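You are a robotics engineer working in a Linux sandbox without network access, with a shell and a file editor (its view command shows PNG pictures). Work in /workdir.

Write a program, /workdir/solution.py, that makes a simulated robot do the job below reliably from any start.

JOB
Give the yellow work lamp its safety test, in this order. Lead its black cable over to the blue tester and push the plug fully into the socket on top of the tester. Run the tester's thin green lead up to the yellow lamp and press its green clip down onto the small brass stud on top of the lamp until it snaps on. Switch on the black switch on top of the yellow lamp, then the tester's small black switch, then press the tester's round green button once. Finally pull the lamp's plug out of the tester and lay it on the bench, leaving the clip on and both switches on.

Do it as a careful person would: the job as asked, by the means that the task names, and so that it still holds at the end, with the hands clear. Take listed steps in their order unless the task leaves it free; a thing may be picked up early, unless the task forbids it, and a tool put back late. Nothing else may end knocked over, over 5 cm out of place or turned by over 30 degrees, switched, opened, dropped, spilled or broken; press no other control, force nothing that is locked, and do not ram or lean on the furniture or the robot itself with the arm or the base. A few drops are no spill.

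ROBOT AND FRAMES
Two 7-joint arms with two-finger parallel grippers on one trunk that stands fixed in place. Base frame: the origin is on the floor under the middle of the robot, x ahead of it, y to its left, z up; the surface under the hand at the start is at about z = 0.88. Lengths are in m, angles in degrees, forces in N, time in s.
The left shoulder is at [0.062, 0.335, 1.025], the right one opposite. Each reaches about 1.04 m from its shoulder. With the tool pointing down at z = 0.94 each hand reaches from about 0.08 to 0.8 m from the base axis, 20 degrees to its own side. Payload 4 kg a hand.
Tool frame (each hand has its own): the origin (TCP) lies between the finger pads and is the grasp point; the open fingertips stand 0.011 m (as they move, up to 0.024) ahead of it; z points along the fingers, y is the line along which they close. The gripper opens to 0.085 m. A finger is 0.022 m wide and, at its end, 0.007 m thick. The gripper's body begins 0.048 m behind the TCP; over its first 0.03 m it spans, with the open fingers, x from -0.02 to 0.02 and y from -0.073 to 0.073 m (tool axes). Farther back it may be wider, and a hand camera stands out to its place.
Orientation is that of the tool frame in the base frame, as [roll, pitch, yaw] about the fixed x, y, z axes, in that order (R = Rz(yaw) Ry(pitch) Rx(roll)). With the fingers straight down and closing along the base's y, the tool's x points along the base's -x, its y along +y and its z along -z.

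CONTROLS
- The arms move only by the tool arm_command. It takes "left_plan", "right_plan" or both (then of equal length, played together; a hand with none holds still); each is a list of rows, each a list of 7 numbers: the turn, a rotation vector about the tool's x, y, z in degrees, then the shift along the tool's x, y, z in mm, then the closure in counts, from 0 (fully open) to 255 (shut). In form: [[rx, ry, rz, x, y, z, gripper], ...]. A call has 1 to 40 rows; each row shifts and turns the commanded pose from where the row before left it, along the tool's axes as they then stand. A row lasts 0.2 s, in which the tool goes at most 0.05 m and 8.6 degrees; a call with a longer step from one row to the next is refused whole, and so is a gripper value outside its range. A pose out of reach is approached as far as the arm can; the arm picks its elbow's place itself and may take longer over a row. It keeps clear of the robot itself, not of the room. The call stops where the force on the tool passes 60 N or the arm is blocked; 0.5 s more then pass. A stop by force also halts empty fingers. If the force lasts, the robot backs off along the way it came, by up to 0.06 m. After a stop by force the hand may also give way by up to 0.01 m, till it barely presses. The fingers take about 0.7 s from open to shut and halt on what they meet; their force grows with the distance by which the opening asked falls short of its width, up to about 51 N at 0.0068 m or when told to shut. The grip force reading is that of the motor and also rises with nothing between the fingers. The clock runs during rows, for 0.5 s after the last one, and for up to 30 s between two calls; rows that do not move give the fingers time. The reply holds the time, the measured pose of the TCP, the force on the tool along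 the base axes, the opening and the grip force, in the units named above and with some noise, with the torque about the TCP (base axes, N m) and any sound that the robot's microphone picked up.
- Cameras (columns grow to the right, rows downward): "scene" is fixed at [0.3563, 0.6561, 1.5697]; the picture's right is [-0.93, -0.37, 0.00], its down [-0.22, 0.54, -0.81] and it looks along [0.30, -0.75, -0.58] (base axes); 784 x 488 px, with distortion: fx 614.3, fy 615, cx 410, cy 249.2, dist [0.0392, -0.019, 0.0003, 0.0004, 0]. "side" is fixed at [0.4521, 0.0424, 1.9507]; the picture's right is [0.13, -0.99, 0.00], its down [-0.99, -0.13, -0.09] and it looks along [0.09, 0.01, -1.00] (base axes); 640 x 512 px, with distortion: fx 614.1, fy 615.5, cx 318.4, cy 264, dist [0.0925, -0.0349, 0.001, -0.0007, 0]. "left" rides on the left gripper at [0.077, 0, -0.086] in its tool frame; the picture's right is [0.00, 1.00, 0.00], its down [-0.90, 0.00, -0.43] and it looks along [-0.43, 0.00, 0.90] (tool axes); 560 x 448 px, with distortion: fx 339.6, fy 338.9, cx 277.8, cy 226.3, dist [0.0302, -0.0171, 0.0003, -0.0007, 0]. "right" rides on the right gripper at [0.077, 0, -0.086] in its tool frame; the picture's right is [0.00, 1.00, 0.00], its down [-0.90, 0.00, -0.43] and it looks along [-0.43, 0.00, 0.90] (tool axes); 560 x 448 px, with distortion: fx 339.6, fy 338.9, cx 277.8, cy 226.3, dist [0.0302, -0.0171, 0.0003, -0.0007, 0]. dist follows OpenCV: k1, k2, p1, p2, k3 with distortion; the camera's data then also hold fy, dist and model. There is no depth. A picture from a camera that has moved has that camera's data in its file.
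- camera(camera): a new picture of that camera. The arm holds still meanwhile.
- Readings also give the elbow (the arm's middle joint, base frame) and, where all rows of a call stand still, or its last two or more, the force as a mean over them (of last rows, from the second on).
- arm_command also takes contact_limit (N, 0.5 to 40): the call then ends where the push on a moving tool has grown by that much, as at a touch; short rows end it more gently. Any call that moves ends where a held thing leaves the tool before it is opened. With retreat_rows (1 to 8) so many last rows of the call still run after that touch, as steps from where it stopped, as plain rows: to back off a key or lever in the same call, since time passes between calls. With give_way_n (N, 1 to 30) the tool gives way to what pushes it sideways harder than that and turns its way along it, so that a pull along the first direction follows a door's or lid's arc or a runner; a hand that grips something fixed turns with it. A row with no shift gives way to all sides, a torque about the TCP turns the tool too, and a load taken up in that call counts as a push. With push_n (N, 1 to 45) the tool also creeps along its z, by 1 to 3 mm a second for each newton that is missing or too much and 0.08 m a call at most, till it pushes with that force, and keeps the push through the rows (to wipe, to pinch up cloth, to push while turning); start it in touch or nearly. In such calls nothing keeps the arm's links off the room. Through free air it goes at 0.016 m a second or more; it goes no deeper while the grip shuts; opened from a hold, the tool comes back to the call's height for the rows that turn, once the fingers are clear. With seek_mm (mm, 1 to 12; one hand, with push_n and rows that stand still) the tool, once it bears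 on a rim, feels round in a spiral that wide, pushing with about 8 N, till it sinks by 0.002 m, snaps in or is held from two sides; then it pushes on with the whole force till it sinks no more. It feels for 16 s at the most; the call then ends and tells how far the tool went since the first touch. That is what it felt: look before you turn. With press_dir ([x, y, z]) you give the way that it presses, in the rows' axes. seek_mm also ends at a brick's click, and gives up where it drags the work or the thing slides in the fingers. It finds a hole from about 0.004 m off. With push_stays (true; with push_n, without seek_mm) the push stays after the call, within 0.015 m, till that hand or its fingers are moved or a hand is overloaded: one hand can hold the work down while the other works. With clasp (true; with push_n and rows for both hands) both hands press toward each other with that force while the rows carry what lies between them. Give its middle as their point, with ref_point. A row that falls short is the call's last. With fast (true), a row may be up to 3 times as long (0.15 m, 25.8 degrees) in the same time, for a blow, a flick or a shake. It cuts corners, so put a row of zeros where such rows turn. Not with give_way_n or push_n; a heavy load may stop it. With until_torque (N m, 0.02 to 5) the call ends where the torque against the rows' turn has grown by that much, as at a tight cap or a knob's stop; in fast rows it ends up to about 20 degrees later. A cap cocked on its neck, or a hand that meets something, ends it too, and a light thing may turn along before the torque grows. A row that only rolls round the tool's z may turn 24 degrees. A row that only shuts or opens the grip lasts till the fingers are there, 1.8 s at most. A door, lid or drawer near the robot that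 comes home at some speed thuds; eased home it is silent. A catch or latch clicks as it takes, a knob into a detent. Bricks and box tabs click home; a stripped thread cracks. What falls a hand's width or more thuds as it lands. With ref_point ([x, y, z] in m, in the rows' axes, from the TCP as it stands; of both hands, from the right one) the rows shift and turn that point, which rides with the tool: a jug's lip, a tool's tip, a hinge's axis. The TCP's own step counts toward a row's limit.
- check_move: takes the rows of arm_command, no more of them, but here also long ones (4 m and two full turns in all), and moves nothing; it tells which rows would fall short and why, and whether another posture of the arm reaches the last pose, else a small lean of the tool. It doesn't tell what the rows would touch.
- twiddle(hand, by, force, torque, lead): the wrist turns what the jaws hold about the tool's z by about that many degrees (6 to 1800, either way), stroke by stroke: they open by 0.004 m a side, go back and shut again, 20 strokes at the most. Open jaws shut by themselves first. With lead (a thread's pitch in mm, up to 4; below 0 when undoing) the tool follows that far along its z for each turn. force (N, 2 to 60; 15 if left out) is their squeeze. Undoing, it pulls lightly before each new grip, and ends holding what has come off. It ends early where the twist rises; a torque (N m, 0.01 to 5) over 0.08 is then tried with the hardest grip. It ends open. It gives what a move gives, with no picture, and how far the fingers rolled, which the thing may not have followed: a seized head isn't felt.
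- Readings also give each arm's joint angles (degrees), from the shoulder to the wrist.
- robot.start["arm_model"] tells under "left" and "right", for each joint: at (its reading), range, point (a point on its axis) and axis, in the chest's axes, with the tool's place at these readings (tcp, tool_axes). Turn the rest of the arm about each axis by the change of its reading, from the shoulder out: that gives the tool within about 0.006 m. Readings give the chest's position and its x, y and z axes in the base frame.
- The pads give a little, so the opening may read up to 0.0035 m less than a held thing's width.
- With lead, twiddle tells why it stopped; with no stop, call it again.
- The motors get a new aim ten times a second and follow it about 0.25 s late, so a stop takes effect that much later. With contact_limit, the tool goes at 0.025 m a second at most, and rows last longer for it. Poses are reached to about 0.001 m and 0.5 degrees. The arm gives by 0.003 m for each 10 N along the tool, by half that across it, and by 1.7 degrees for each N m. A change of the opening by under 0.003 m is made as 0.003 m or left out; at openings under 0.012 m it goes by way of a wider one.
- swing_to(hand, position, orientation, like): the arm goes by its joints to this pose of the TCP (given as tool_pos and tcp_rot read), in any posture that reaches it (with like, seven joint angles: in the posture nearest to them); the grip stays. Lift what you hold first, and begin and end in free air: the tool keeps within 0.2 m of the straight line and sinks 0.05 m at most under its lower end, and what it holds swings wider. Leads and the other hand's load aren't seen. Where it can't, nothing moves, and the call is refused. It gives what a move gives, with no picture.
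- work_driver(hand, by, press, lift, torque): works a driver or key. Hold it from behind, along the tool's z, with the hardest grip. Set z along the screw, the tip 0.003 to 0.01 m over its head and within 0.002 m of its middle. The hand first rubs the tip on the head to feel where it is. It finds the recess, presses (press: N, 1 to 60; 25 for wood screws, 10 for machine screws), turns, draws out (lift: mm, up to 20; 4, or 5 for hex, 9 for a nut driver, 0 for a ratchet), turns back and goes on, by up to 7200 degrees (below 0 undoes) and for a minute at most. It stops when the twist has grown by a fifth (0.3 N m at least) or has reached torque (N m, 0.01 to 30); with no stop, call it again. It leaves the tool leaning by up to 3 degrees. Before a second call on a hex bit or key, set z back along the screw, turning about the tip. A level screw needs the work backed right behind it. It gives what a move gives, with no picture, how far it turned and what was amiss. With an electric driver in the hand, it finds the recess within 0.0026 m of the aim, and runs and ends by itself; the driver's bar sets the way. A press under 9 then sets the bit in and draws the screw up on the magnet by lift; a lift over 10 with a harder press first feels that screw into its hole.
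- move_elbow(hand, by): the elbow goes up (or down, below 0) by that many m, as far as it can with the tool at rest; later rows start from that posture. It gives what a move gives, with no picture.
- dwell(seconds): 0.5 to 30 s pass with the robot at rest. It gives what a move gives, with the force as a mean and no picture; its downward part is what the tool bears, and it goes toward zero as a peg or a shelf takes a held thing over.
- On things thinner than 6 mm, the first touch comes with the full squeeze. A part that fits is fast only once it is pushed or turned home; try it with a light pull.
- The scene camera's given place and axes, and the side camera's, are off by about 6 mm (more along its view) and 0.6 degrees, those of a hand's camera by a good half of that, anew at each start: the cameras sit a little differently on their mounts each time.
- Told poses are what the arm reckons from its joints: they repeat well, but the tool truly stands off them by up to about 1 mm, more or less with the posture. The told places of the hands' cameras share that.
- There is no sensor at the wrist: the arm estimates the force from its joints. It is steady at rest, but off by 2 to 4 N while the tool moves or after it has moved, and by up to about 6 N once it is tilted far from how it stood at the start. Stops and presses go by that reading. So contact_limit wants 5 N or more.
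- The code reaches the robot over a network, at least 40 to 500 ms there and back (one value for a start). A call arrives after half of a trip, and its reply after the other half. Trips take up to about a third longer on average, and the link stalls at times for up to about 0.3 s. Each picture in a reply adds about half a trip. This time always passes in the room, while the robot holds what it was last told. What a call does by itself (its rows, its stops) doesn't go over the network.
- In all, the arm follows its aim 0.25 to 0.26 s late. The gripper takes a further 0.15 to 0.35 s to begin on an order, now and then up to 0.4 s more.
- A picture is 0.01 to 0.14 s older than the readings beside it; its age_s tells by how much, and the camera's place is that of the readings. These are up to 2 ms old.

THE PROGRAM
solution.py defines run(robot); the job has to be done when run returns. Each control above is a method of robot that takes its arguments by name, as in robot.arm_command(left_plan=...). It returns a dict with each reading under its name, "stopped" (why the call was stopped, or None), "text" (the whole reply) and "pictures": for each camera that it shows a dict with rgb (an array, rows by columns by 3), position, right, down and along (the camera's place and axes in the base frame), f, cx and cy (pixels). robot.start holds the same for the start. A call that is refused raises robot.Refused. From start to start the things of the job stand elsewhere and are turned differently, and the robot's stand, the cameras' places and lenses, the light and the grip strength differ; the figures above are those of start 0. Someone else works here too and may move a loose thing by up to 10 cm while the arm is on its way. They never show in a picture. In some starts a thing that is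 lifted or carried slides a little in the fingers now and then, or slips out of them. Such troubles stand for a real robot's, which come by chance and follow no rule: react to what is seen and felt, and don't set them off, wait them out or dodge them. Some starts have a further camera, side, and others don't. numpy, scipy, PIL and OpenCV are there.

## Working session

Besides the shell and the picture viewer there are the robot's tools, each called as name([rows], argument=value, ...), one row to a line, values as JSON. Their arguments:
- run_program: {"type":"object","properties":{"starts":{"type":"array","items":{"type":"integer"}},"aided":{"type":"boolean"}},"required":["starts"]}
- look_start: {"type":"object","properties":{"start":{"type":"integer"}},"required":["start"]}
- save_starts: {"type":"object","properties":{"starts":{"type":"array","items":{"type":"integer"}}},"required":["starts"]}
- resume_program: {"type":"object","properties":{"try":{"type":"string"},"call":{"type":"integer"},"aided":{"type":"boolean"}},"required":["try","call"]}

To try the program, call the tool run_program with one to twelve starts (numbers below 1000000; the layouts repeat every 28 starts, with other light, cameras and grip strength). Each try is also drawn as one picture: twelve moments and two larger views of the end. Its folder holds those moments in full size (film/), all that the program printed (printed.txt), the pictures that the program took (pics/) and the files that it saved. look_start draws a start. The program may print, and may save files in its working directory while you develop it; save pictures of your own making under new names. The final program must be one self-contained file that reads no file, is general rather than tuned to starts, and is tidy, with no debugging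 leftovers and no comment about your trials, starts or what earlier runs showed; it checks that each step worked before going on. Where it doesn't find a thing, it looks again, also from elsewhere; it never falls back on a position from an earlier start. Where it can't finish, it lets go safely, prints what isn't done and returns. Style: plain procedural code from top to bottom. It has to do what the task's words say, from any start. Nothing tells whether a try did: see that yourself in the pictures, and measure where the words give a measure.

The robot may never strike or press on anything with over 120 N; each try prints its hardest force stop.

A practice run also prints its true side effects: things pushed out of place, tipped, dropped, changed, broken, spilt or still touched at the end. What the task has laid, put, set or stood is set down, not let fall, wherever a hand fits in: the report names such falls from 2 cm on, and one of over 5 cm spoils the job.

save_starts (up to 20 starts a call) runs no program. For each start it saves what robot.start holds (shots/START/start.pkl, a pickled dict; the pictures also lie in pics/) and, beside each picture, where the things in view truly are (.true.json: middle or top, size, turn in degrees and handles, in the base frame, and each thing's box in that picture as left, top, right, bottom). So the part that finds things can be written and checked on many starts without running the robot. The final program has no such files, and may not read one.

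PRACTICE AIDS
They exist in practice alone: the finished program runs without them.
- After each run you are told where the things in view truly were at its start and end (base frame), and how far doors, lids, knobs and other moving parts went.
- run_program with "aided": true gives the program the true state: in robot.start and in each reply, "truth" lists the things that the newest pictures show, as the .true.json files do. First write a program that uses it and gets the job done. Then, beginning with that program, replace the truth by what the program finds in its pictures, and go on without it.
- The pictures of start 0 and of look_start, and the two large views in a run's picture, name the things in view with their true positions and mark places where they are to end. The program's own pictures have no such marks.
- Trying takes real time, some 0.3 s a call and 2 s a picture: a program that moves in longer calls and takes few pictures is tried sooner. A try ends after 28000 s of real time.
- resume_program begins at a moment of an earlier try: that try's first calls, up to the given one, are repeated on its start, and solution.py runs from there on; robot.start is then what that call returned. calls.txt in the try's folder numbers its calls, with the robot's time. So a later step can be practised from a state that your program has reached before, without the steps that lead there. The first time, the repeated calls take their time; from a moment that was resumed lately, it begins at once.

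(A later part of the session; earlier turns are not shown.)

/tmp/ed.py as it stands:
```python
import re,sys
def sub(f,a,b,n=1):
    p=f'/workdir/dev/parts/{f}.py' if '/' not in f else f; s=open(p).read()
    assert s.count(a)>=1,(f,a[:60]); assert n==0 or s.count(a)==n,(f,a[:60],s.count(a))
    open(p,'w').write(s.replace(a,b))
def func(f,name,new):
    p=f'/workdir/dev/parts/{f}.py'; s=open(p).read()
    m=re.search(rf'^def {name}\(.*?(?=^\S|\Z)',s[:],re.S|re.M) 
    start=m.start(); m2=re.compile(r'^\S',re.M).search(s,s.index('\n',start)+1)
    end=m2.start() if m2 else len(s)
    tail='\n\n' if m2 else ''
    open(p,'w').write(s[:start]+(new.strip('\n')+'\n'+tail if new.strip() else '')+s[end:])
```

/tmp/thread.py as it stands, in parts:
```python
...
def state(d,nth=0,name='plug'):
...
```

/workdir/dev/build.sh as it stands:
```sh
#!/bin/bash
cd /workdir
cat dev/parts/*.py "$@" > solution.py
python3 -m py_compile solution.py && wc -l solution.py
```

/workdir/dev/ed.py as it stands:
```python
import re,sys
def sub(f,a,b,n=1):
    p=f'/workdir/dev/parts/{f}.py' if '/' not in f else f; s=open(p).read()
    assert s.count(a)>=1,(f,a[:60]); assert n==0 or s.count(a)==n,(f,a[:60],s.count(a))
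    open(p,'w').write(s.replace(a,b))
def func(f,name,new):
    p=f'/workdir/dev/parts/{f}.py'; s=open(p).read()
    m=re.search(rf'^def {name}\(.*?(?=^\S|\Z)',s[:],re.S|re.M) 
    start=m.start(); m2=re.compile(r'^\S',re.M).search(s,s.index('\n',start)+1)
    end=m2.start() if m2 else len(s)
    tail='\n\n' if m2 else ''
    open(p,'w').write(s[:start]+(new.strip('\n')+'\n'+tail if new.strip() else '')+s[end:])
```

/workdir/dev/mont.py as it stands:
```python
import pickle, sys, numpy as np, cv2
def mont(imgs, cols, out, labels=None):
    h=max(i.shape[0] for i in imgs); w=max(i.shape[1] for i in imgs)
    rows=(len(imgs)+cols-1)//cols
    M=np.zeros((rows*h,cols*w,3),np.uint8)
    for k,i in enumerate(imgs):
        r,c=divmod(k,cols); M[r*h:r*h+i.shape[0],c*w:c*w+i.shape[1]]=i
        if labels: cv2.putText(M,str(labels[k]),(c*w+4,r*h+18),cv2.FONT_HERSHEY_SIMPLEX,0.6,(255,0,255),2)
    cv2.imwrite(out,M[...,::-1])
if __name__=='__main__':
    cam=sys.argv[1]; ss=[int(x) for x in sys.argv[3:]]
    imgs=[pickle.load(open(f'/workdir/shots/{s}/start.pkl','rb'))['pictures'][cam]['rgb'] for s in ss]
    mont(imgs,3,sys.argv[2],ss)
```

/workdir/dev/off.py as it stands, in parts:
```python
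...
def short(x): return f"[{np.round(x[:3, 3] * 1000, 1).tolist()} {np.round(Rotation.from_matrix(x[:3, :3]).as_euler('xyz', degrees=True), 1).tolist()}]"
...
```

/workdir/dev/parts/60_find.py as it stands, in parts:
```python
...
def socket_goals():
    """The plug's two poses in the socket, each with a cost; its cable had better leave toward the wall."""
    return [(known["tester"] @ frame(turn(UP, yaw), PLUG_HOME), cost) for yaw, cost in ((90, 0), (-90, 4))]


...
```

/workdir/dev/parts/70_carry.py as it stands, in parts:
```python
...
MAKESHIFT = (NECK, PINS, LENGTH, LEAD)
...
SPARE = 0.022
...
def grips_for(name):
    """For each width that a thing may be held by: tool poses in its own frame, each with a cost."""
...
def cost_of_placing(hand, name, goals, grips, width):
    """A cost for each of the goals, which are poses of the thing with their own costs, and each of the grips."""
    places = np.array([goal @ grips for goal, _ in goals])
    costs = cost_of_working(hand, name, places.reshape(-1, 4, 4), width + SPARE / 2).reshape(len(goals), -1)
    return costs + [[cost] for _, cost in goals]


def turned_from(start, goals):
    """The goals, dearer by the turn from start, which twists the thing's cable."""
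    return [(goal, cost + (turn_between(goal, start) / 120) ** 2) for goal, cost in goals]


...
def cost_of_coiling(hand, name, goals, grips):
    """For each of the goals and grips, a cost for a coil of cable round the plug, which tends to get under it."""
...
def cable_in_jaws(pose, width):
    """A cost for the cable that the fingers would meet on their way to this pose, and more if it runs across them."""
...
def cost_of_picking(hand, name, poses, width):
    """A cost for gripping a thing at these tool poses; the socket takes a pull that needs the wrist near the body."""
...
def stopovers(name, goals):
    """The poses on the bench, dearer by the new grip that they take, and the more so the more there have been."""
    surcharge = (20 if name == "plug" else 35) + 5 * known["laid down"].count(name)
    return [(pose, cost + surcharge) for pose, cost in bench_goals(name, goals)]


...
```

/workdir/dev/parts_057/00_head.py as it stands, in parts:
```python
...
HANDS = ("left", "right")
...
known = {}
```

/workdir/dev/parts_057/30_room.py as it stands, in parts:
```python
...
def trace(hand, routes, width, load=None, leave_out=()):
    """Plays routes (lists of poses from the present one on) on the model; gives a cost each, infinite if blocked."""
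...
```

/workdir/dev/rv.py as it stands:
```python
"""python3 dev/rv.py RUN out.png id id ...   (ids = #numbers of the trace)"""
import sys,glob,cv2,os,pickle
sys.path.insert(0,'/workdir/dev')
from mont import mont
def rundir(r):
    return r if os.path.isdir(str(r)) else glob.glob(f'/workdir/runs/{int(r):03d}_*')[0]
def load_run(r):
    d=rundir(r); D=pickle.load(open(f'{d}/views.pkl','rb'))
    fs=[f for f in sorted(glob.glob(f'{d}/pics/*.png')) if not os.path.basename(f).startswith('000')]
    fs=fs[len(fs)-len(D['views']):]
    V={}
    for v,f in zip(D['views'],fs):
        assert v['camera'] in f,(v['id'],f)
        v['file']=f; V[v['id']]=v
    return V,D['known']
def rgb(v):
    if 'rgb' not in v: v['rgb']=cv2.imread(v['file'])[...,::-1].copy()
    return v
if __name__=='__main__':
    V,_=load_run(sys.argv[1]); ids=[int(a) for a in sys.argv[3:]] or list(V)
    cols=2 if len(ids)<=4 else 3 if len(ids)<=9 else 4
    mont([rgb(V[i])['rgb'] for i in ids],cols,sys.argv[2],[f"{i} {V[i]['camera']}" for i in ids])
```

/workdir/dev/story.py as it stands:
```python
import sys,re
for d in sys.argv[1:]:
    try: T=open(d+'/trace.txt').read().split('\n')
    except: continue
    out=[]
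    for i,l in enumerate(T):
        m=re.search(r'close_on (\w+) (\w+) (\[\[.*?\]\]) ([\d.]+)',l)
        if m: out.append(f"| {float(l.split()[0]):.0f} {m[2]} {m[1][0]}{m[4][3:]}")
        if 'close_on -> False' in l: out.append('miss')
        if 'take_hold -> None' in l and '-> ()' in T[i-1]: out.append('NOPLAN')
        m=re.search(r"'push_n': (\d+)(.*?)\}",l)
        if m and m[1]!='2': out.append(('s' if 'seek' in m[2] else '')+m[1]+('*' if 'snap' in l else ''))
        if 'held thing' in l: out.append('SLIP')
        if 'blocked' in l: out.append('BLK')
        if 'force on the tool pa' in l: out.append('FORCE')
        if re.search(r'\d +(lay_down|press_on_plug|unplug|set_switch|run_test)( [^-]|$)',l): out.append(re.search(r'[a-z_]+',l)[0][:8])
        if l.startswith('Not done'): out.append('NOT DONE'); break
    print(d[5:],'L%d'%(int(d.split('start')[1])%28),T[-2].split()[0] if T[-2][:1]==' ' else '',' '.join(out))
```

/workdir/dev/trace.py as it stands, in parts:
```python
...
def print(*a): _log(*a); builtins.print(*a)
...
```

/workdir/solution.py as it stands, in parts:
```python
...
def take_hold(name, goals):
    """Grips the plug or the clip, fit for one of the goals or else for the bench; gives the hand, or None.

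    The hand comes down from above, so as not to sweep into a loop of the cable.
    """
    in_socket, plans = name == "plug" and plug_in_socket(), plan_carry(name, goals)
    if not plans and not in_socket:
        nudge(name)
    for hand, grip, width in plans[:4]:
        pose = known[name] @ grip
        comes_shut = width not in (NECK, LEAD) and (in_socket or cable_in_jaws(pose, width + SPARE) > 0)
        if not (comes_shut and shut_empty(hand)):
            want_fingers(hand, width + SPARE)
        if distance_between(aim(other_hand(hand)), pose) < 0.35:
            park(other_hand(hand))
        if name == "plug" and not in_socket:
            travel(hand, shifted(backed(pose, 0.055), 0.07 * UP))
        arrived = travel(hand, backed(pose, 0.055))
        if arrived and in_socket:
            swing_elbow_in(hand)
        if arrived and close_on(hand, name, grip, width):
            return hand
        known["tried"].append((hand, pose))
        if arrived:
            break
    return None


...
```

View /tmp/a.png

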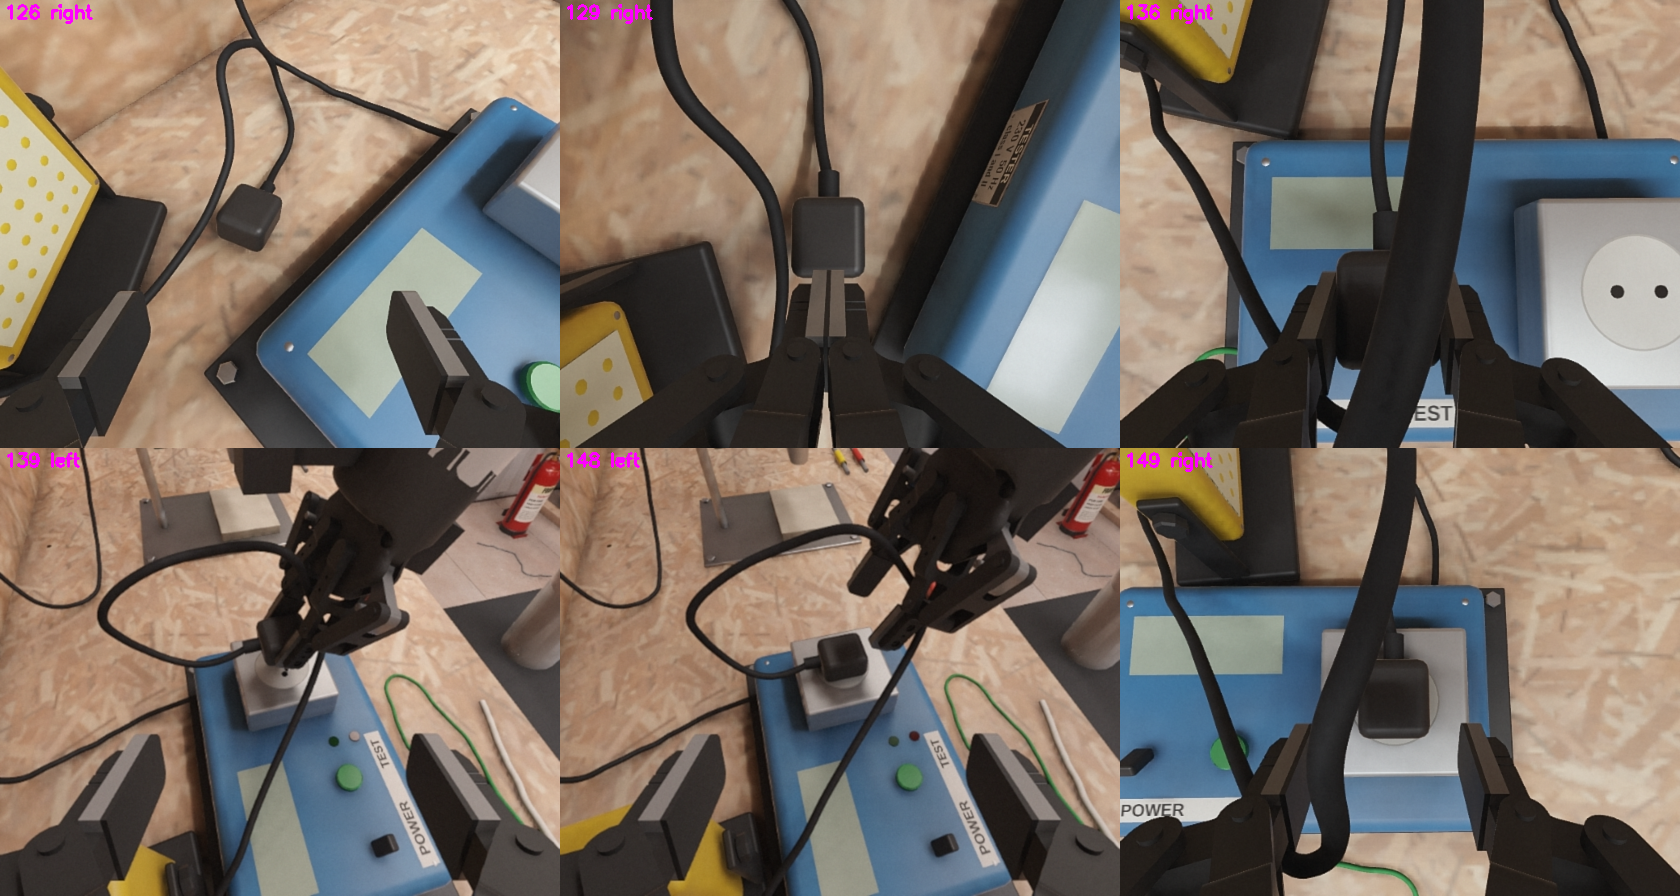

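```bash
cd /workdir; cat > /tmp/encl.py <<'E'
import sys,re,glob,warnings; warnings.simplefilter('ignore')
exec(open('/workdir/dev/off.py').read())
from mont import mont
import json
rows=[]
for d in sorted(glob.glob('runs/03[5-9]_*')+glob.glob('runs/04*')+glob.glob('runs/05[3-8]*')):
    if not os.path.exists(d+'/trace.txt') or not os.path.exists(d+'/views.pkl'): continue
    try: V,K=load_run(d)
    except Exception as e: continue
    T=open(d+'/trace.txt').read().split('\n')
    for i,l in enumerate(T):
        m=re.search(r'bring_in_low (left|right)',l)
        if not m: continue
        for l2 in T[i+1:i+12]:
            if 'bring_in_low ->' in l2: break
            m2=re.search(r'#(\d+) pic '+m[1],l2)
            if m2:
                v=V[int(m2[1])]; im=cv2.imread(v['file'])[...,::-1]
                g=cv2.GaussianBlur(im.max(axis=2),(0,0),1.5); dark=(g<0.42*np.percentile(g,70)).astype(np.uint8)
                thick=cv2.morphologyEx(dark,cv2.MORPH_OPEN,cv2.getStructuringElement(cv2.MORPH_ELLIPSE,(25,25)))
                rows.append((thick[120:235,200:360].mean(),d[5:],im.copy())); break
rows.sort(key=lambda r:-r[0]); print(len(rows),[(round(r[0],2),r[1]) for r in rows[:30]])
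mont([cv2.resize(r[2],None,fx=.5,fy=.5,interpolation=cv2.INTER_AREA) for r in rows[:30]],6,'/tmp/a.png',[f'{r[1]} L{int(r[1].split("start")[1])%28}' for r in rows[:30]])
E
python3 /tmp/encl.py
```

```text
79 [(np.float64(0.44), '058_start160'), (np.float64(0.29), '036_start160'), (np.float64(0.25), '037_start271'), (np.float64(0.18), '037_start188'), (np.float64(0.15), '039_start361'), (np.float64(0.14), '037_start187'), (np.float64(0.13), '037_start183'), (np.float64(0.1), '058_start439'), (np.float64(0.1), '058_start132'), (np.float64(0.09), '037_start327'), (np.float64(0.09), '036_start162'), (np.float64(0.08), '038_start349'), (np.float64(0.07), '035_start121'), (np.float64(0.07), '036_start152'), (np.float64(0.07), '035_start122'), (np.float64(0.06), '037_start179'), (np.float64(0.06), '049_start404'), (np.float64(0.06), '038_start353'), (np.float64(0.06), '038_start342'), (np.float64(0.06), '038_start352'), (np.float64(0.05), '035_start131'), (np.float64(0.05), '038_start336'), (np.float64(0.05), '039_start383'), (np.float64(0.05), '036_start166'), (np.float64(0.05), '035_start115'), (np.float64(0.05), '045_start379'), (np.float64(0.05), '058_start327'), (np.float64(0.05), '057_start440'), (np.float64(0.05), '038_start350'), (np.float64(0.04), '039_start354')]
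```

View /tmp/a.png

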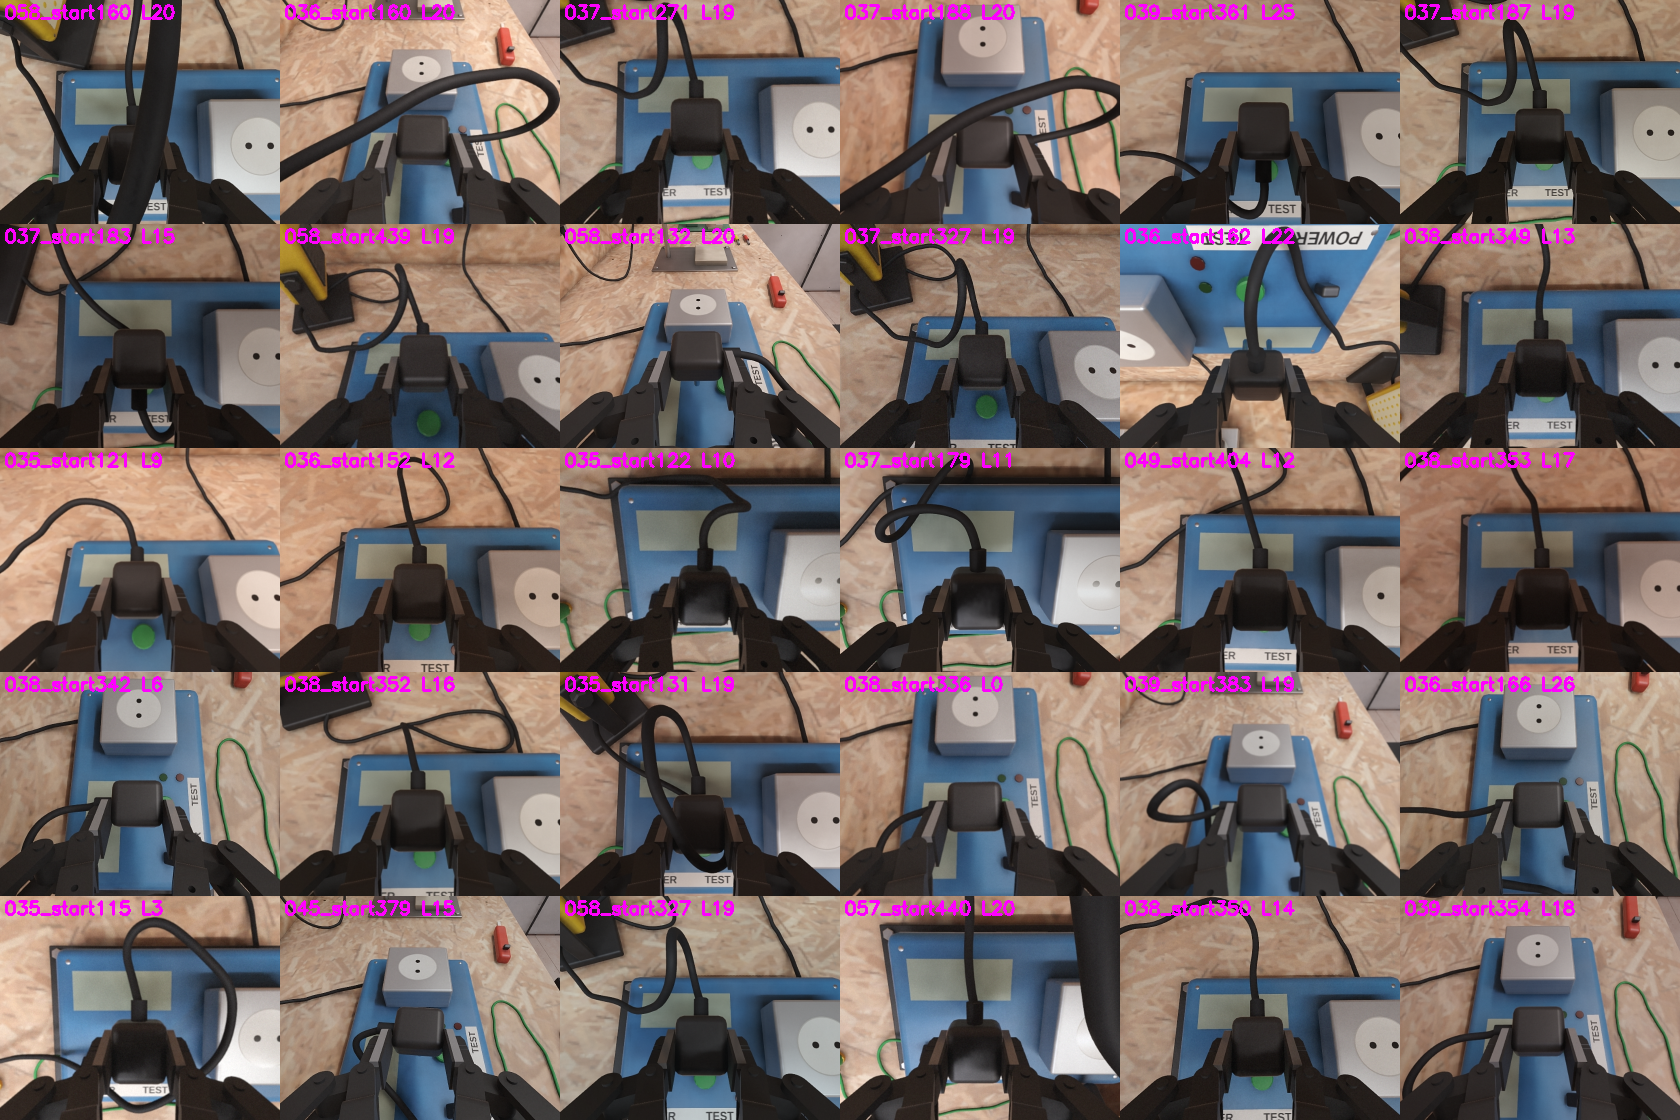

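```bash
cd /workdir; cat > /tmp/th2.py <<'E'
exec(open('/tmp/thread.py').read())
import inspect
def ranked(name,goals):
    out=[]; halts=stopovers(name,goals)
    for hand,(width,choices) in itertools.product(HANDS,grips_for(name).items()):
        grips=np.array([g for g,_ in choices])
        pick=cost_of_picking(hand,name,known[name]@grips,width); costs=pick+[c for _,c in choices]
        usable=np.argsort(costs)[:np.isfinite(costs).sum()]
        for tag,ends,some in (('goal',[] if width in MAKESHIFT else goals,usable[:150]),('halt',halts,usable[:16])):
            if ends and len(some):
                pl=cost_of_placing(hand,name,turned_from(known[name],ends),grips[some],width); co=cost_of_coiling(hand,name,ends,grips[some])
                tot=(pl+co).min(axis=0)+costs[some]; k=np.argmin(tot); e=np.argmin((pl+co)[:,k])
                if np.isfinite(tot[k]): out.append((round(tot[k],1),hand,width,tag,'pick',round(pick[some[k]],1),'cable',round(cable_in_jaws(known[name]@grips[some[k]],width+SPARE),1),'place',round(pl[e,k],1),'coil',round(co[e,k],1),short(grips[some[k]])))
    return sorted(out)
for d in sys.argv[1:]:
    try: hand,grip,width,views,pre=state('runs/'+d)
    except Exception as e: print(d,repr(e)); continue
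    print(d,'L',int(d.split('start')[1])%28,hand,width,'winding',known['winding'])
    for r in ranked('plug',socket_goals())[:5]: print('   ',*r)
E
python3 /tmp/th2.py 058_start160 058_start440 058_start132 037_start188; python3 dev/story.py $(for d in runs/0[345]*; do s=${d##*start}; [ $((s%28)) = 20 ] && [ -f $d/trace.txt ] && echo $d; done) | cut -c1-230
```

```text
058_start160 L 20 right 0.01 winding 155.0
    32.1 right 0.0102 halt pick 0.8 cable 0.0 place 24.8 coil 0.4 [[-8.4, -41.1, 15.6] [-148.4, 17.2, -79.7]]
    34.3 left 0.0102 halt pick 2.8 cable 0.0 place 25.0 coil 0.4 [[-8.4, -41.1, 15.6] [148.4, -17.2, 100.3]]
    36.7 left 0.044 halt pick 0.3 cable 0.0 place 28.1 coil 1.0 [[-13.4, -4.0, -4.6] [104.8, -5.3, 108.3]]
058_start440 L 20 right 0.01 winding -205.0
    31.1 right 0.0102 halt pick 0.7 cable 0.0 place 24.1 coil 0.0 [[-8.4, -41.1, 15.6] [-148.4, 17.2, -79.7]]
    32.5 left 0.0102 halt pick 2.4 cable 0.0 place 23.1 coil 0.8 [[-8.4, -41.1, 15.6] [148.4, -17.2, 100.3]]
    34.9 left 0.044 halt pick 1.9 cable 1.8 place 25.4 coil 0.0 [[-13.5, -6.9, -4.4] [104.1, -8.0, 119.2]]
058_start132 L 20 right 0.01 winding 156.0
    32.2 right 0.0102 halt pick 0.8 cable 0.0 place 24.8 coil 0.4 [[-8.4, -41.1, 15.6] [-148.4, 17.2, -79.7]]
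    34.2 left 0.0102 halt pick 2.6 cable 0.0 place 24.9 coil 0.4 [[-8.4, -41.1, 15.6] [148.4, -17.2, 100.3]]
    36.8 left 0.044 halt pick 0.2 cable 0.0 place 28.2 coil 1.1 [[-13.4, -4.2, -4.4] [105.6, -5.6, 109.0]]
037_start188 L 20 left 0.04 winding 143.0
    21.8 left 0.0402 goal pick 2.8 cable 2.6 place 7.7 coil 6.9 [[-18.8, 0.0, 22.4] [180.0, -40.0, 0.0]]
    31.9 left 0.0402 halt pick 2.8 cable 2.6 place 24.6 coil 0.1 [[-18.8, 0.0, 22.4] [180.0, -40.0, 0.0]]
    35.9 right 0.0102 halt pick 5.3 cable 4.4 place 24.6 coil 0.0 [[-9.0, -35.0, 16.5] [150.0, 0.0, 90.0]]
    36.5 left 0.0102 halt pick 5.2 cable 4.4 place 24.3 coil 0.9 [[-9.0, -35.0, 16.5] [150.0, 0.0, 90.0]]
    41.3 left 0.044 halt pick 0.8 cable 0.5 place 28.2 coil 1.1 [[-13.0, -4.2, -2.7] [113.8, 11.7, 116.5]]
035_start132 L20 500.0 | 65 plug r10 miss | 97 plug l10 lay_down | 168 plug r36 lay_down | 235 plug r40 s15 25 45 press_on 25 45* FORCE | 346 clip r22 18 30* run_test unplug | 448 plug r36 lay_down
036_start160 L20 331.8 | 66 plug r10 miss | 101 plug l40 s15 25 45 BLK press_on 25 45* | 191 clip r22 18 30* run_test unplug | 291 plug r36 lay_down
037_start188 L20 171.1 | 86 plug l40 s15 25 45 BLK press_on 25 45 press_on 25 45* NOT DONE
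057_start440 L20 537.2 | 71 plug r10 lay_down | 270 plug r10 lay_down FORCE | 469 plug r36 25 45* NOT DONE
058_start132 L20 409.1 | 66 plug r10 SLIP lay_down | 127 plug r10 lay_down | 223 plug l40 25 45 BLK press_on 25 45* set_swit set_swit set_swit set_swit NOT DONE
058_start160 L20 453.8 | 67 plug r10 lay_down | 143 plug r36 miss | 188 plug r36 lay_down | 255 plug r36 25 45* set_swit set_swit set_swit set_swit NOT DONE
058_start440 L20 472.1 | 71 plug r10 SLIP lay_down | 138 plug r10 SLIP lay_down | 205 plug r10 lay_down | 292 plug r36 25 45* set_swit set_swit set_swit set_swit NOT DONE
```

```bash
cd /workdir; python3 dev/story.py $(for d in runs/02[5-9]* runs/0[345]*; do [ -f $d/trace.txt ] && echo $d; done) 2>/dev/null > /tmp/all_story.txt; wc -l /tmp/all_story.txt; tr '|' '\n' < /tmp/all_story.txt | grep -oE "plug [lr](10|44)( miss| SLIP| lay_down)?" | sed 's/plug [lr]//' | sort | uniq -c; grep -E "plug [lr](44|10)" /tmp/all_story.txt | cut -c1-170 | tail -32; sed -n 66,92p runs/058_start132/trace.txt | cut -c1-210
```

```text
127 /tmp/all_story.txt
      1 10
      4 10 SLIP
     20 10 lay_down
      5 10 miss
028_start43 L15 268.8 | 50 plug l10 lay_down | 115 plug r36 25* | 187 clip r22 miss | 230 clip r22 18 30* NOT DONE
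028_start48 L20 341.9 | 60 plug r10 lay_down NOT DONE
029_start63 L7 639.2 | 54 plug l36 25 45 BLK press_on 25 45 press_on 25 45 unplug | 140 plug r36 lay_down | 200 plug l10 miss | 230 plug r10 lay_down | 316 plug l40 miss 
029_start71 L15 671.5 | 60 plug l10 lay_down | 164 plug r36 s15 25 45* | 257 clip l22 18 30* run_test unplug | 374 plug r36 lay_down
029_start75 L19  | 66 plug l36 25 45 BLK press_on 25 45 press_on 25 45 unplug | 176 plug r36 lay_down | 644 plug r10 lay_down | 1030 plug r36 SLIP miss | 1071 plug r40 25
029_start76 L20 356.1 | 68 plug r10 miss | 101 plug l40 25 45 | 183 clip r22 18 30* run_test unplug | 296 plug r36 lay_down
035_start127 L15 365.7 | 51 plug l10 lay_down | 134 plug r36 25 45 press_on 25* | 221 clip l22 18 30* run_test unplug | 311 plug r36 lay_down
035_start131 L19  | 56 plug l36 s15 25 45 BLK press_on 25 45 FORCE press_on 25 45 unplug | 157 plug r36 miss | 200 plug r36 lay_down | 317 plug r36 SLIP miss | 380 plug l
035_start132 L20 500.0 | 65 plug r10 miss | 97 plug l10 lay_down | 168 plug r36 lay_down | 235 plug r40 s15 25 45 press_on 25 45* FORCE | 346 clip r22 18 30* run_test unp
036_start155 L15 382.8 | 53 plug l10 lay_down | 126 plug r36 s15 25 45 press_on 25* | 237 clip l22 18 30* run_test unplug | 331 plug r36 lay_down
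036_start160 L20 331.8 | 66 plug r10 miss | 101 plug l40 s15 25 45 BLK press_on 25 45* | 191 clip r22 18 30* run_test unplug | 291 plug r36 lay_down
045_start379 L15 585.6 | 53 plug l10 lay_down | 149 plug l40 s15 25 45 BLK press_on 25 45* | 273 clip l22 SLIP lay_down | 342 clip l22 SLIP lay_down | 419 clip l22 18 30*
055_start435 L15  | 53 plug l10 NOT DONE
056_start127 L15 215.1 | 52 plug l10 lay_down | 126 plug l40 s15 25 45 BLK press_on 25 45* NOT DONE
056_start379 L15 310.3 | 54 plug l10 SLIP lay_down | 112 plug l10 lay_down | 233 plug r36 25 45* NOT DONE
056_start435 L15 320.6 | 56 plug l10 lay_down | 250 plug r36 25 45 NOT DONE
057_start127 L15 209.8 | 52 plug l10 lay_down | 145 plug r36 25 45* NOT DONE
057_start155 L15 209.2 | 53 plug l10 lay_down | 137 plug r36 s15 25 45* NOT DONE
057_start435 L15 205.6 | 54 plug l10 lay_down | 134 plug r36 25 45* NOT DONE
057_start440 L20 537.2 | 71 plug r10 lay_down | 270 plug r10 lay_down FORCE | 469 plug r36 25 45* NOT DONE
058_start132 L20 409.1 | 66 plug r10 SLIP lay_down | 127 plug r10 lay_down | 223 plug l40 25 45 BLK press_on 25 45* set_swit set_swit set_swit set_swit NOT DONE
058_start160 L20 453.8 | 67 plug r10 lay_down | 143 plug r36 miss | 188 plug r36 lay_down | 255 plug r36 25 45* set_swit set_swit set_swit set_swit NOT DONE
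058_start440 L20 472.1 | 71 plug r10 SLIP lay_down | 138 plug r10 SLIP lay_down | 205 plug r10 lay_down | 292 plug r36 25 45* set_swit set_swit set_swit set_swit NOT DONE
  66.2      fit (v30) [[735.2, 133.4, 899.9] [0.8, 73.5, -144.1]] (14,8,5..5) -> ([[735.9, 131.8, 900.7] [2.7, 73.1, -142.3]],0.709)
  69.6      #31 arm_c R 13 {'contact_limit': 12} [701.5, 158.0, 913.9] [134.8, 15.2, 111.1] q [43, 55, -12, 62, 65, 42, 28] F [0.1, 3.8, 1.9] w 0.032 
  71.2      #32 arm_c R 1  [701.5, 157.5, 911.1] [134.9, 15.2, 111.1] q [43, 56, -11, 62, 65, 42, 28] F [1.4, 4.4, 2.1] w 0.0106 
  71.2    close_on -> True
  71.2  take_hold -> right cpu 5.6
  71.2  insert_plug right
  72.7    #33 arm_c R 6  [679.4, 155.5, 957.1] [134.8, 15.2, 111.1] q [43, 50, -13, 65, 63, 45, 30] F [2.7, 2.5, -0.6] w 0.0 ['stopped in row 6 (right hand): the held thing left the tool;']
  72.7  insert_plug -> False
  72.7  put_away right plug (([[549.4, -245.3, 989.1] [-0.0, 0.0, 89.9]],0),([[549.4, -245.3, 989.1] [0.0, -0.0, -90.1]],4))
  72.7    lay_down right plug (([[549.4, -245.3, 989.1] [-0.0, 0.0, 89.9]],0),([[549.4, -245.3, 989.1] [0.0, -0.0, -90.1]],4))
  74.0      #34 arm_c R 1  [679.5, 155.5, 957.3] [134.8, 15.2, 111.1] q [43, 50, -13, 65, 63, 45, 30] F [1.6, 2.8, 0.5] w 0.0327 
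  75.8      #35 arm_c R 6  [646.8, 151.9, 1002.5] [134.9, 15.1, 111.1] q [44, 45, -14, 68, 61, 48, 31] F [1.3, 4.1, 0.1] w 0.0327 
  77.5      #36 arm_c R 4  [624.5, 149.6, 1052.8] [134.8, 15.1, 111.1] q [45, 40, -16, 67, 58, 53, 35] F [0.5, 4.7, 0.6] w 0.0327 
  77.5      travel right [[624.8, 149.3, 1053.1] [134.8, 15.2, 111.1]] -> True
  77.5    lay_down -> None
  77.5    survey
  82.5      #37 arm_c R 19  [419.4, -360.1, 1269.6] [-179.7, -35.1, -0.1] q [10, -17, 12, 89, 2, 72, 2] F [1.3, 4.0, 0.4] w 0.0848 
  82.5      travel right [[420.0, -360.0, 1270.0] [180.0, -35.0, 0.0]] -> True cpu 0.6
  82.5      #38 pic scene
  82.5      #39 pic side
  86.1      #40 arm_c LR 12  [449.7, 230.6, 1190.2] [-179.8, -15.4, 80.2] q [3, 18, -35, 64, 25, 107, -111] F [1.2, -0.2, 2.0] w 0.0851 
  86.1      #41 pic left
  86.1      #42 pic right
  89.5      #43 arm_c LR 12  [449.5, 200.5, 1210.6] [-180.0, -10.1, 0.2] q [-16, 12, -50, 68, 14, 95, -30] F [0.1, -0.7, 0.8] w 0.0851 
  89.5      #44 pic left
  89.5      #45 pic right
  91.7      #46 arm_c LR 6  [500.1, 191.0, 1249.7] [-179.6, -34.9, -30.3] q [-38, -2, -45, 81, -15, 68, 24] F [0.8, -1.5, 0.6] w 0.0851 
```

```bash
cd /workdir; python3 - <<'E'
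import sys; sys.path.insert(0,'/workdir/dev')
from ed import *
sub('70_carry','    The hand comes down from above, so as not to sweep into a loop of the cable.','    To a loose plug the hand comes down from above, so as not to sweep into a loop of its cable.')
E
dev/build.sh; cp solution.py dev/solution_059_clean.py; rm -rf dev/parts_059; cp -r dev/parts dev/parts_059; awk 'length>120' solution.py | wc -l; python3 -m pyflakes solution.py 2>&1 | head; grep -n "open(\|pickle\|truth" solution.py
```

```text
2178 solution.py
0
python3.13: No module named pyflakes
```

run_program(starts=[448,449,450,451,452,453,454,455,456,457,458,459])

```text
start 448: the program ran to its end; ended at 254 s after 137 calls; force stops 0; side effects: none; picture: runs/059_start448/film.png
truly, at the start (base frame, m): yellow task lamp plug middle [0.871, 0.069, 0.902], turned 174.0 degrees; test outlet on top of the appliance tester middle [0.6, -0.195, 0.958], turned 90.0 degrees; yellow task lamp middle [0.613, 0.248, 0.967], turned 11.0 degrees; yellow task lamp switch middle [0.614, 0.243, 1.06], turned to -0.0 degrees (shut 0.0, open 60.0); appliance tester power switch middle [0.565, -0.035, 0.95], turned to -0.0 degrees (shut 0.0, open 60.0); appliance tester test button middle [0.57, -0.09, 0.944], slid to -0.0 (shut 0.0, open 0.004); voltage pen switch middle [0.417, -0.333, 0.908], turned to -0.0 degrees (shut 0.0, open 60.0); voltage pen middle [0.407, -0.385, 0.891], turned 170.0 degrees; earth test lead middle [0.459, -0.034, 0.883]; electrician bench second drawer middle [0.526, -0.312, 0.762], slid to 0.0 (shut 0.0, open 0.34); white flex offcut middle [0.382, 0.025, 0.883]; green earth clip middle [0.52, 0.12, 0.897], turned -90.0 degrees; heat gun lead middle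 [0.762, -0.528, 1.041]
truly, at the end (base frame, m): yellow task lamp plug middle [0.751, -0.025, 0.902], turned 128.0 degrees; test outlet on top of the appliance tester middle [0.6, -0.195, 0.958], turned 90.0 degrees; yellow task lamp middle [0.613, 0.247, 0.967], turned 10.0 degrees; yellow task lamp switch middle [0.612, 0.252, 1.06], turned to 60.0 degrees (shut 0.0, open 60.0); appliance tester power switch middle [0.575, -0.035, 0.95], turned to 60.0 degrees (shut 0.0, open 60.0); appliance tester test button middle [0.57, -0.09, 0.944], slid to -0.0 (shut 0.0, open 0.004); heat gun dial middle [0.505, -0.6, 1.095], turned to 0.0 degrees (shut 0.0, open 120.0); red task lamp switch middle [0.645, 0.43, 1.06], turned to -0.0 degrees (shut 0.0, open 60.0); green earth clip middle [0.653, 0.254, 1.071], turned -6.0 degrees; voltage pen switch middle [0.417, -0.333, 0.908], turned to -0.0 degrees (shut 0.0, open 60.0); voltage pen middle [0.407, -0.385, 0.891], turned 170.0 degrees; red task lamp middle [0.65, 0.43, 0.967], turned -90.0 degrees; cross screwdriver middle [0.753, -0.25, 1.465], turned -92.0 degrees; heat gun lead middle [0.762, -0.528, 1.041]
truly, parts that move: yellow task lamp switch turns from 0 (shut) to 60 (open) degrees: -0 at the start, -0 to 60 on the way, 60 at the end; appliance tester power switch turns from 0 (shut) to 60 (open) degrees: -0 at the start, -0 to 60 on the way, 60 at the end; appliance tester test button slides from 0 (shut) to 4 (open) mm: -0 at the start, -0 to 3.6 on the way, -0 at the end; voltage pen switch turns from 0 (shut) to 60 (open) degrees: -0 at the start, -0 to -0 on the way, -0 at the end; electrician bench second drawer slides from 0 (shut) to 340 (open) mm: 0 at the start, 0 to 0 on the way, 0 at the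 end; red task lamp switch turns from 0 (shut) to 60 (open) degrees: -0 at the start, -0 to -0 on the way, -0 at the end; electrician bench first drawer slides from 0 (shut) to 340 (open) mm: 0 at the start, 0 to 0 on the way, 0 at the end; heat gun dial turns from 0 (shut) to 120 (open) degrees: 0 at the start, 0 to 0 on the way, 0 at the end
Done: find the tester and the lamp
Done: plug the lamp into the tester
Done: keep both switches off till the clip is on
Done: snap the clip onto the stud
Done: keep both switches off till their turn
Done: switch the lamp on
Done: switch the tester on
Done: press the test button
Done: unplug the lamp and lay the plug on the bench
Done: see that the clip and both switches are still on

start 449: the program ran to its end; ended at 278 s after 149 calls; force stops 0; side effects: none; picture: runs/059_start449/film.png
truly, at the start (base frame, m): yellow task lamp plug middle [0.926, 0.038, 0.902], turned -175.0 degrees; test outlet on top of the appliance tester middle [0.65, -0.195, 0.958], turned 90.0 degrees; yellow task lamp middle [0.545, 0.397, 0.967], turned 105.0 degrees; yellow task lamp switch middle [0.55, 0.398, 1.06], turned to -0.0 degrees (shut 0.0, open 60.0); appliance tester power switch middle [0.615, -0.035, 0.95], turned to -0.0 degrees (shut 0.0, open 60.0); appliance tester test button middle [0.62, -0.09, 0.944], slid to -0.0 (shut 0.0, open 0.004); voltage pen switch middle [0.467, -0.333, 0.908], turned to -0.0 degrees (shut 0.0, open 60.0); voltage pen middle [0.457, -0.385, 0.891], turned 170.0 degrees; heat gun dial middle [0.555, -0.6, 1.095], turned to 0.0 degrees (shut 0.0, open 120.0); earth test lead middle [0.509, -0.034, 0.883]; electrician bench second drawer middle [0.576, -0.312,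 0.762], slid to 0.0 (shut 0.0, open 0.34); white flex offcut middle [0.432, 0.025, 0.883]
truly, at the end (base frame, m): yellow task lamp plug middle [0.842, -0.086, 0.902], turned 121.0 degrees; test outlet on top of the appliance tester middle [0.65, -0.195, 0.958], turned 90.0 degrees; yellow task lamp middle [0.552, 0.392, 0.967], turned 114.0 degrees; yellow task lamp switch middle [0.548, 0.39, 1.06], turned to 60.0 degrees (shut 0.0, open 60.0); appliance tester power switch middle [0.625, -0.035, 0.95], turned to 60.0 degrees (shut 0.0, open 60.0); appliance tester test button middle [0.62, -0.09, 0.944], slid to -0.0 (shut 0.0, open 0.004); green earth clip middle [0.536, 0.428, 1.071], turned -42.0 degrees; heat gun dial middle [0.555, -0.6, 1.095], turned to 0.0 degrees (shut 0.0, open 120.0); red task lamp switch middle [0.695, 0.43, 1.06], turned to -0.0 degrees (shut 0.0, open 60.0); voltage pen switch middle [0.467, -0.333, 0.908], turned to -0.0 degrees (shut 0.0, open 60.0); voltage pen middle [0.457, -0.385, 0.891], turned 170.0 degrees; earth test lead middle [0.458, 0.195, 0.913]; red task lamp middle [0.7, 0.43, 0.967], turned -90.0 degrees; box of cable clips middle [0.797, -0.442, 1.472], turned -92.0 degrees; ceiling rose middle [0.81, 0.31, 1.467], turned -89.0 degrees; ceiling rose middle [0.81, 0.41, 1.467], turned -89.0 degrees
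truly, parts that move: yellow task lamp switch turns from 0 (shut) to 60 (open) degrees: -0 at the start, -0 to 60 on the way, 60 at the end; appliance tester power switch turns from 0 (shut) to 60 (open) degrees: -0 at the start, -0 to 60 on the way, 60 at the end; appliance tester test button slides from 0 (shut) to 4 (open) mm: -0 at the start, -0 to 3.5 on the way, -0 at the end; voltage pen switch turns from 0 (shut) to 60 (open) degrees: -0 at the start, -0 to -0 on the way, -0 at the end; heat gun dial turns from 0 (shut) to 120 (open) degrees: 0 at the start, 0 to 0 on the way, 0 at the end; electrician bench second drawer slides from 0 (shut) to 340 (open) mm: 0 at the start, 0 to 0 on the way, 0 at the end; red task lamp switch turns from 0 (shut) to 60 (open) degrees: -0 at the start, -0 to -0 on the way, -0 at the end; electrician bench first drawer slides from 0 (shut) to 340 (open) mm: 0 at the start, 0 to 0 on the way, 0 at the end
Done: find the tester and the lamp
Done: plug the lamp into the tester
Done: keep both switches off till the clip is on
Done: snap the clip onto the stud
Done: keep both switches off till their turn
Done: switch the lamp on
Done: switch the tester on
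Done: press the test button
Done: unplug the lamp and lay the plug on the bench
Done: see that the clip and both switches are still on

start 450: the program ran to its end; ended at 291 s after 143 calls; force stops 0; side effects: none; picture: runs/059_start450/film.png
truly, at the start (base frame, m): yellow task lamp plug middle [0.744, 0.128, 0.902], turned 169.0 degrees; test outlet on top of the appliance tester middle [0.55, -0.195, 0.958], turned 90.0 degrees; yellow task lamp middle [0.548, 0.254, 0.967], turned -26.0 degrees; yellow task lamp switch middle [0.546, 0.25, 1.06], turned to -0.0 degrees (shut 0.0, open 60.0); appliance tester power switch middle [0.515, -0.035, 0.95], turned to -0.0 degrees (shut 0.0, open 60.0); appliance tester test button middle [0.52, -0.09, 0.944], slid to -0.0 (shut 0.0, open 0.004); voltage pen switch middle [0.367, -0.333, 0.908], turned to -0.0 degrees (shut 0.0, open 60.0); voltage pen middle [0.357, -0.385, 0.891], turned 170.0 degrees; heat gun dial middle [0.455, -0.6, 1.095], turned to 0.0 degrees (shut 0.0, open 120.0); electrician bench second drawer middle [0.476, -0.312, 0.762], slid to 0.0 (shut 0.0, open 0.34); earth test lead middle [0.409, -0.034, 0.883]; heat gun lead middle [0.712, -0.528, 1.041]; green earth clip middle [0.47, 0.12, 0.897], turned -90.0 degrees; red task lamp switch middle [0.595, 0.43, 1.06], turned to -0.0 degrees (shut 0.0, open 60.0); ceiling rose middle [0.71, 0.21, 1.467], turned -88.0 degrees; white flex offcut middle [0.332, 0.025, 0.883]
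truly, at the end (base frame, m): yellow task lamp plug middle [0.71, -0.084, 0.902], turned 150.0 degrees; test outlet on top of the appliance tester middle [0.55, -0.195, 0.958], turned 90.0 degrees; yellow task lamp middle [0.548, 0.253, 0.967], turned -26.0 degrees; yellow task lamp switch middle [0.55, 0.257, 1.06], turned to 60.0 degrees (shut 0.0, open 60.0); appliance tester power switch middle [0.525, -0.035, 0.95], turned to 60.0 degrees (shut 0.0, open 60.0); appliance tester test button middle [0.52, -0.09, 0.944], slid to -0.0 (shut 0.0, open 0.004); red task lamp switch middle [0.595, 0.43, 1.06], turned to -0.0 degrees (shut 0.0, open 60.0); green earth clip middle [0.584, 0.235, 1.071], turned -50.0 degrees; heat gun dial middle [0.455, -0.6, 1.095], turned to 0.0 degrees (shut 0.0, open 120.0); ceiling rose middle [0.71, 0.31, 1.467], turned -89.0 degrees; ceiling rose middle [0.71, 0.41, 1.467], turned -89.0 degrees; red task lamp middle [0.6, 0.43, 0.967], turned -90.0 degrees; cross screwdriver middle [0.703, -0.25, 1.465], turned -92.0 degrees; voltage pen switch middle [0.367, -0.333, 0.908], turned to -0.0 degrees (shut 0.0, open 60.0); ceiling rose middle [0.71, 0.21, 1.467], turned -88.0 degrees; voltage pen middle [0.357, -0.385, 0.891], turned 170.0 degrees
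truly, parts that move: yellow task lamp switch turns from 0 (shut) to 60 (open) degrees: -0 at the start, -0 to 60 on the way, 60 at the end; appliance tester power switch turns from 0 (shut) to 60 (open) degrees: -0 at the start, -0 to 60 on the way, 60 at the end; appliance tester test button slides from 0 (shut) to 4 (open) mm: -0 at the start, -0 to 3.1 on the way, -0 at the end; voltage pen switch turns from 0 (shut) to 60 (open) degrees: -0 at the start, -0 to -0 on the way, -0 at the end; heat gun dial turns from 0 (shut) to 120 (open) degrees: 0 at the start, 0 to 0 on the way, 0 at the end; electrician bench second drawer slides from 0 (shut) to 340 (open) mm: 0 at the start, 0 to 0 on the way, 0 at the end; red task lamp switch turns from 0 (shut) to 60 (open) degrees: -0 at the start, -0 to -0 on the way, -0 at the end; electrician bench first drawer slides from 0 (shut) to 340 (open) mm: 0 at the start, 0 to 0 on the way, 0 at the end
Done: find the tester and the lamp
Done: plug the lamp into the tester
Done: keep both switches off till the clip is on
Done: snap the clip onto the stud
Done: keep both switches off till their turn
Done: switch the lamp on
Done: switch the tester on
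Done: press the test button
Done: unplug the lamp and lay the plug on the bench
Done: see that the clip and both switches are still on

start 451: the program ran to its end; ended at 320 s after 152 calls; force stops 0; side effects: none; picture: runs/059_start451/film.png
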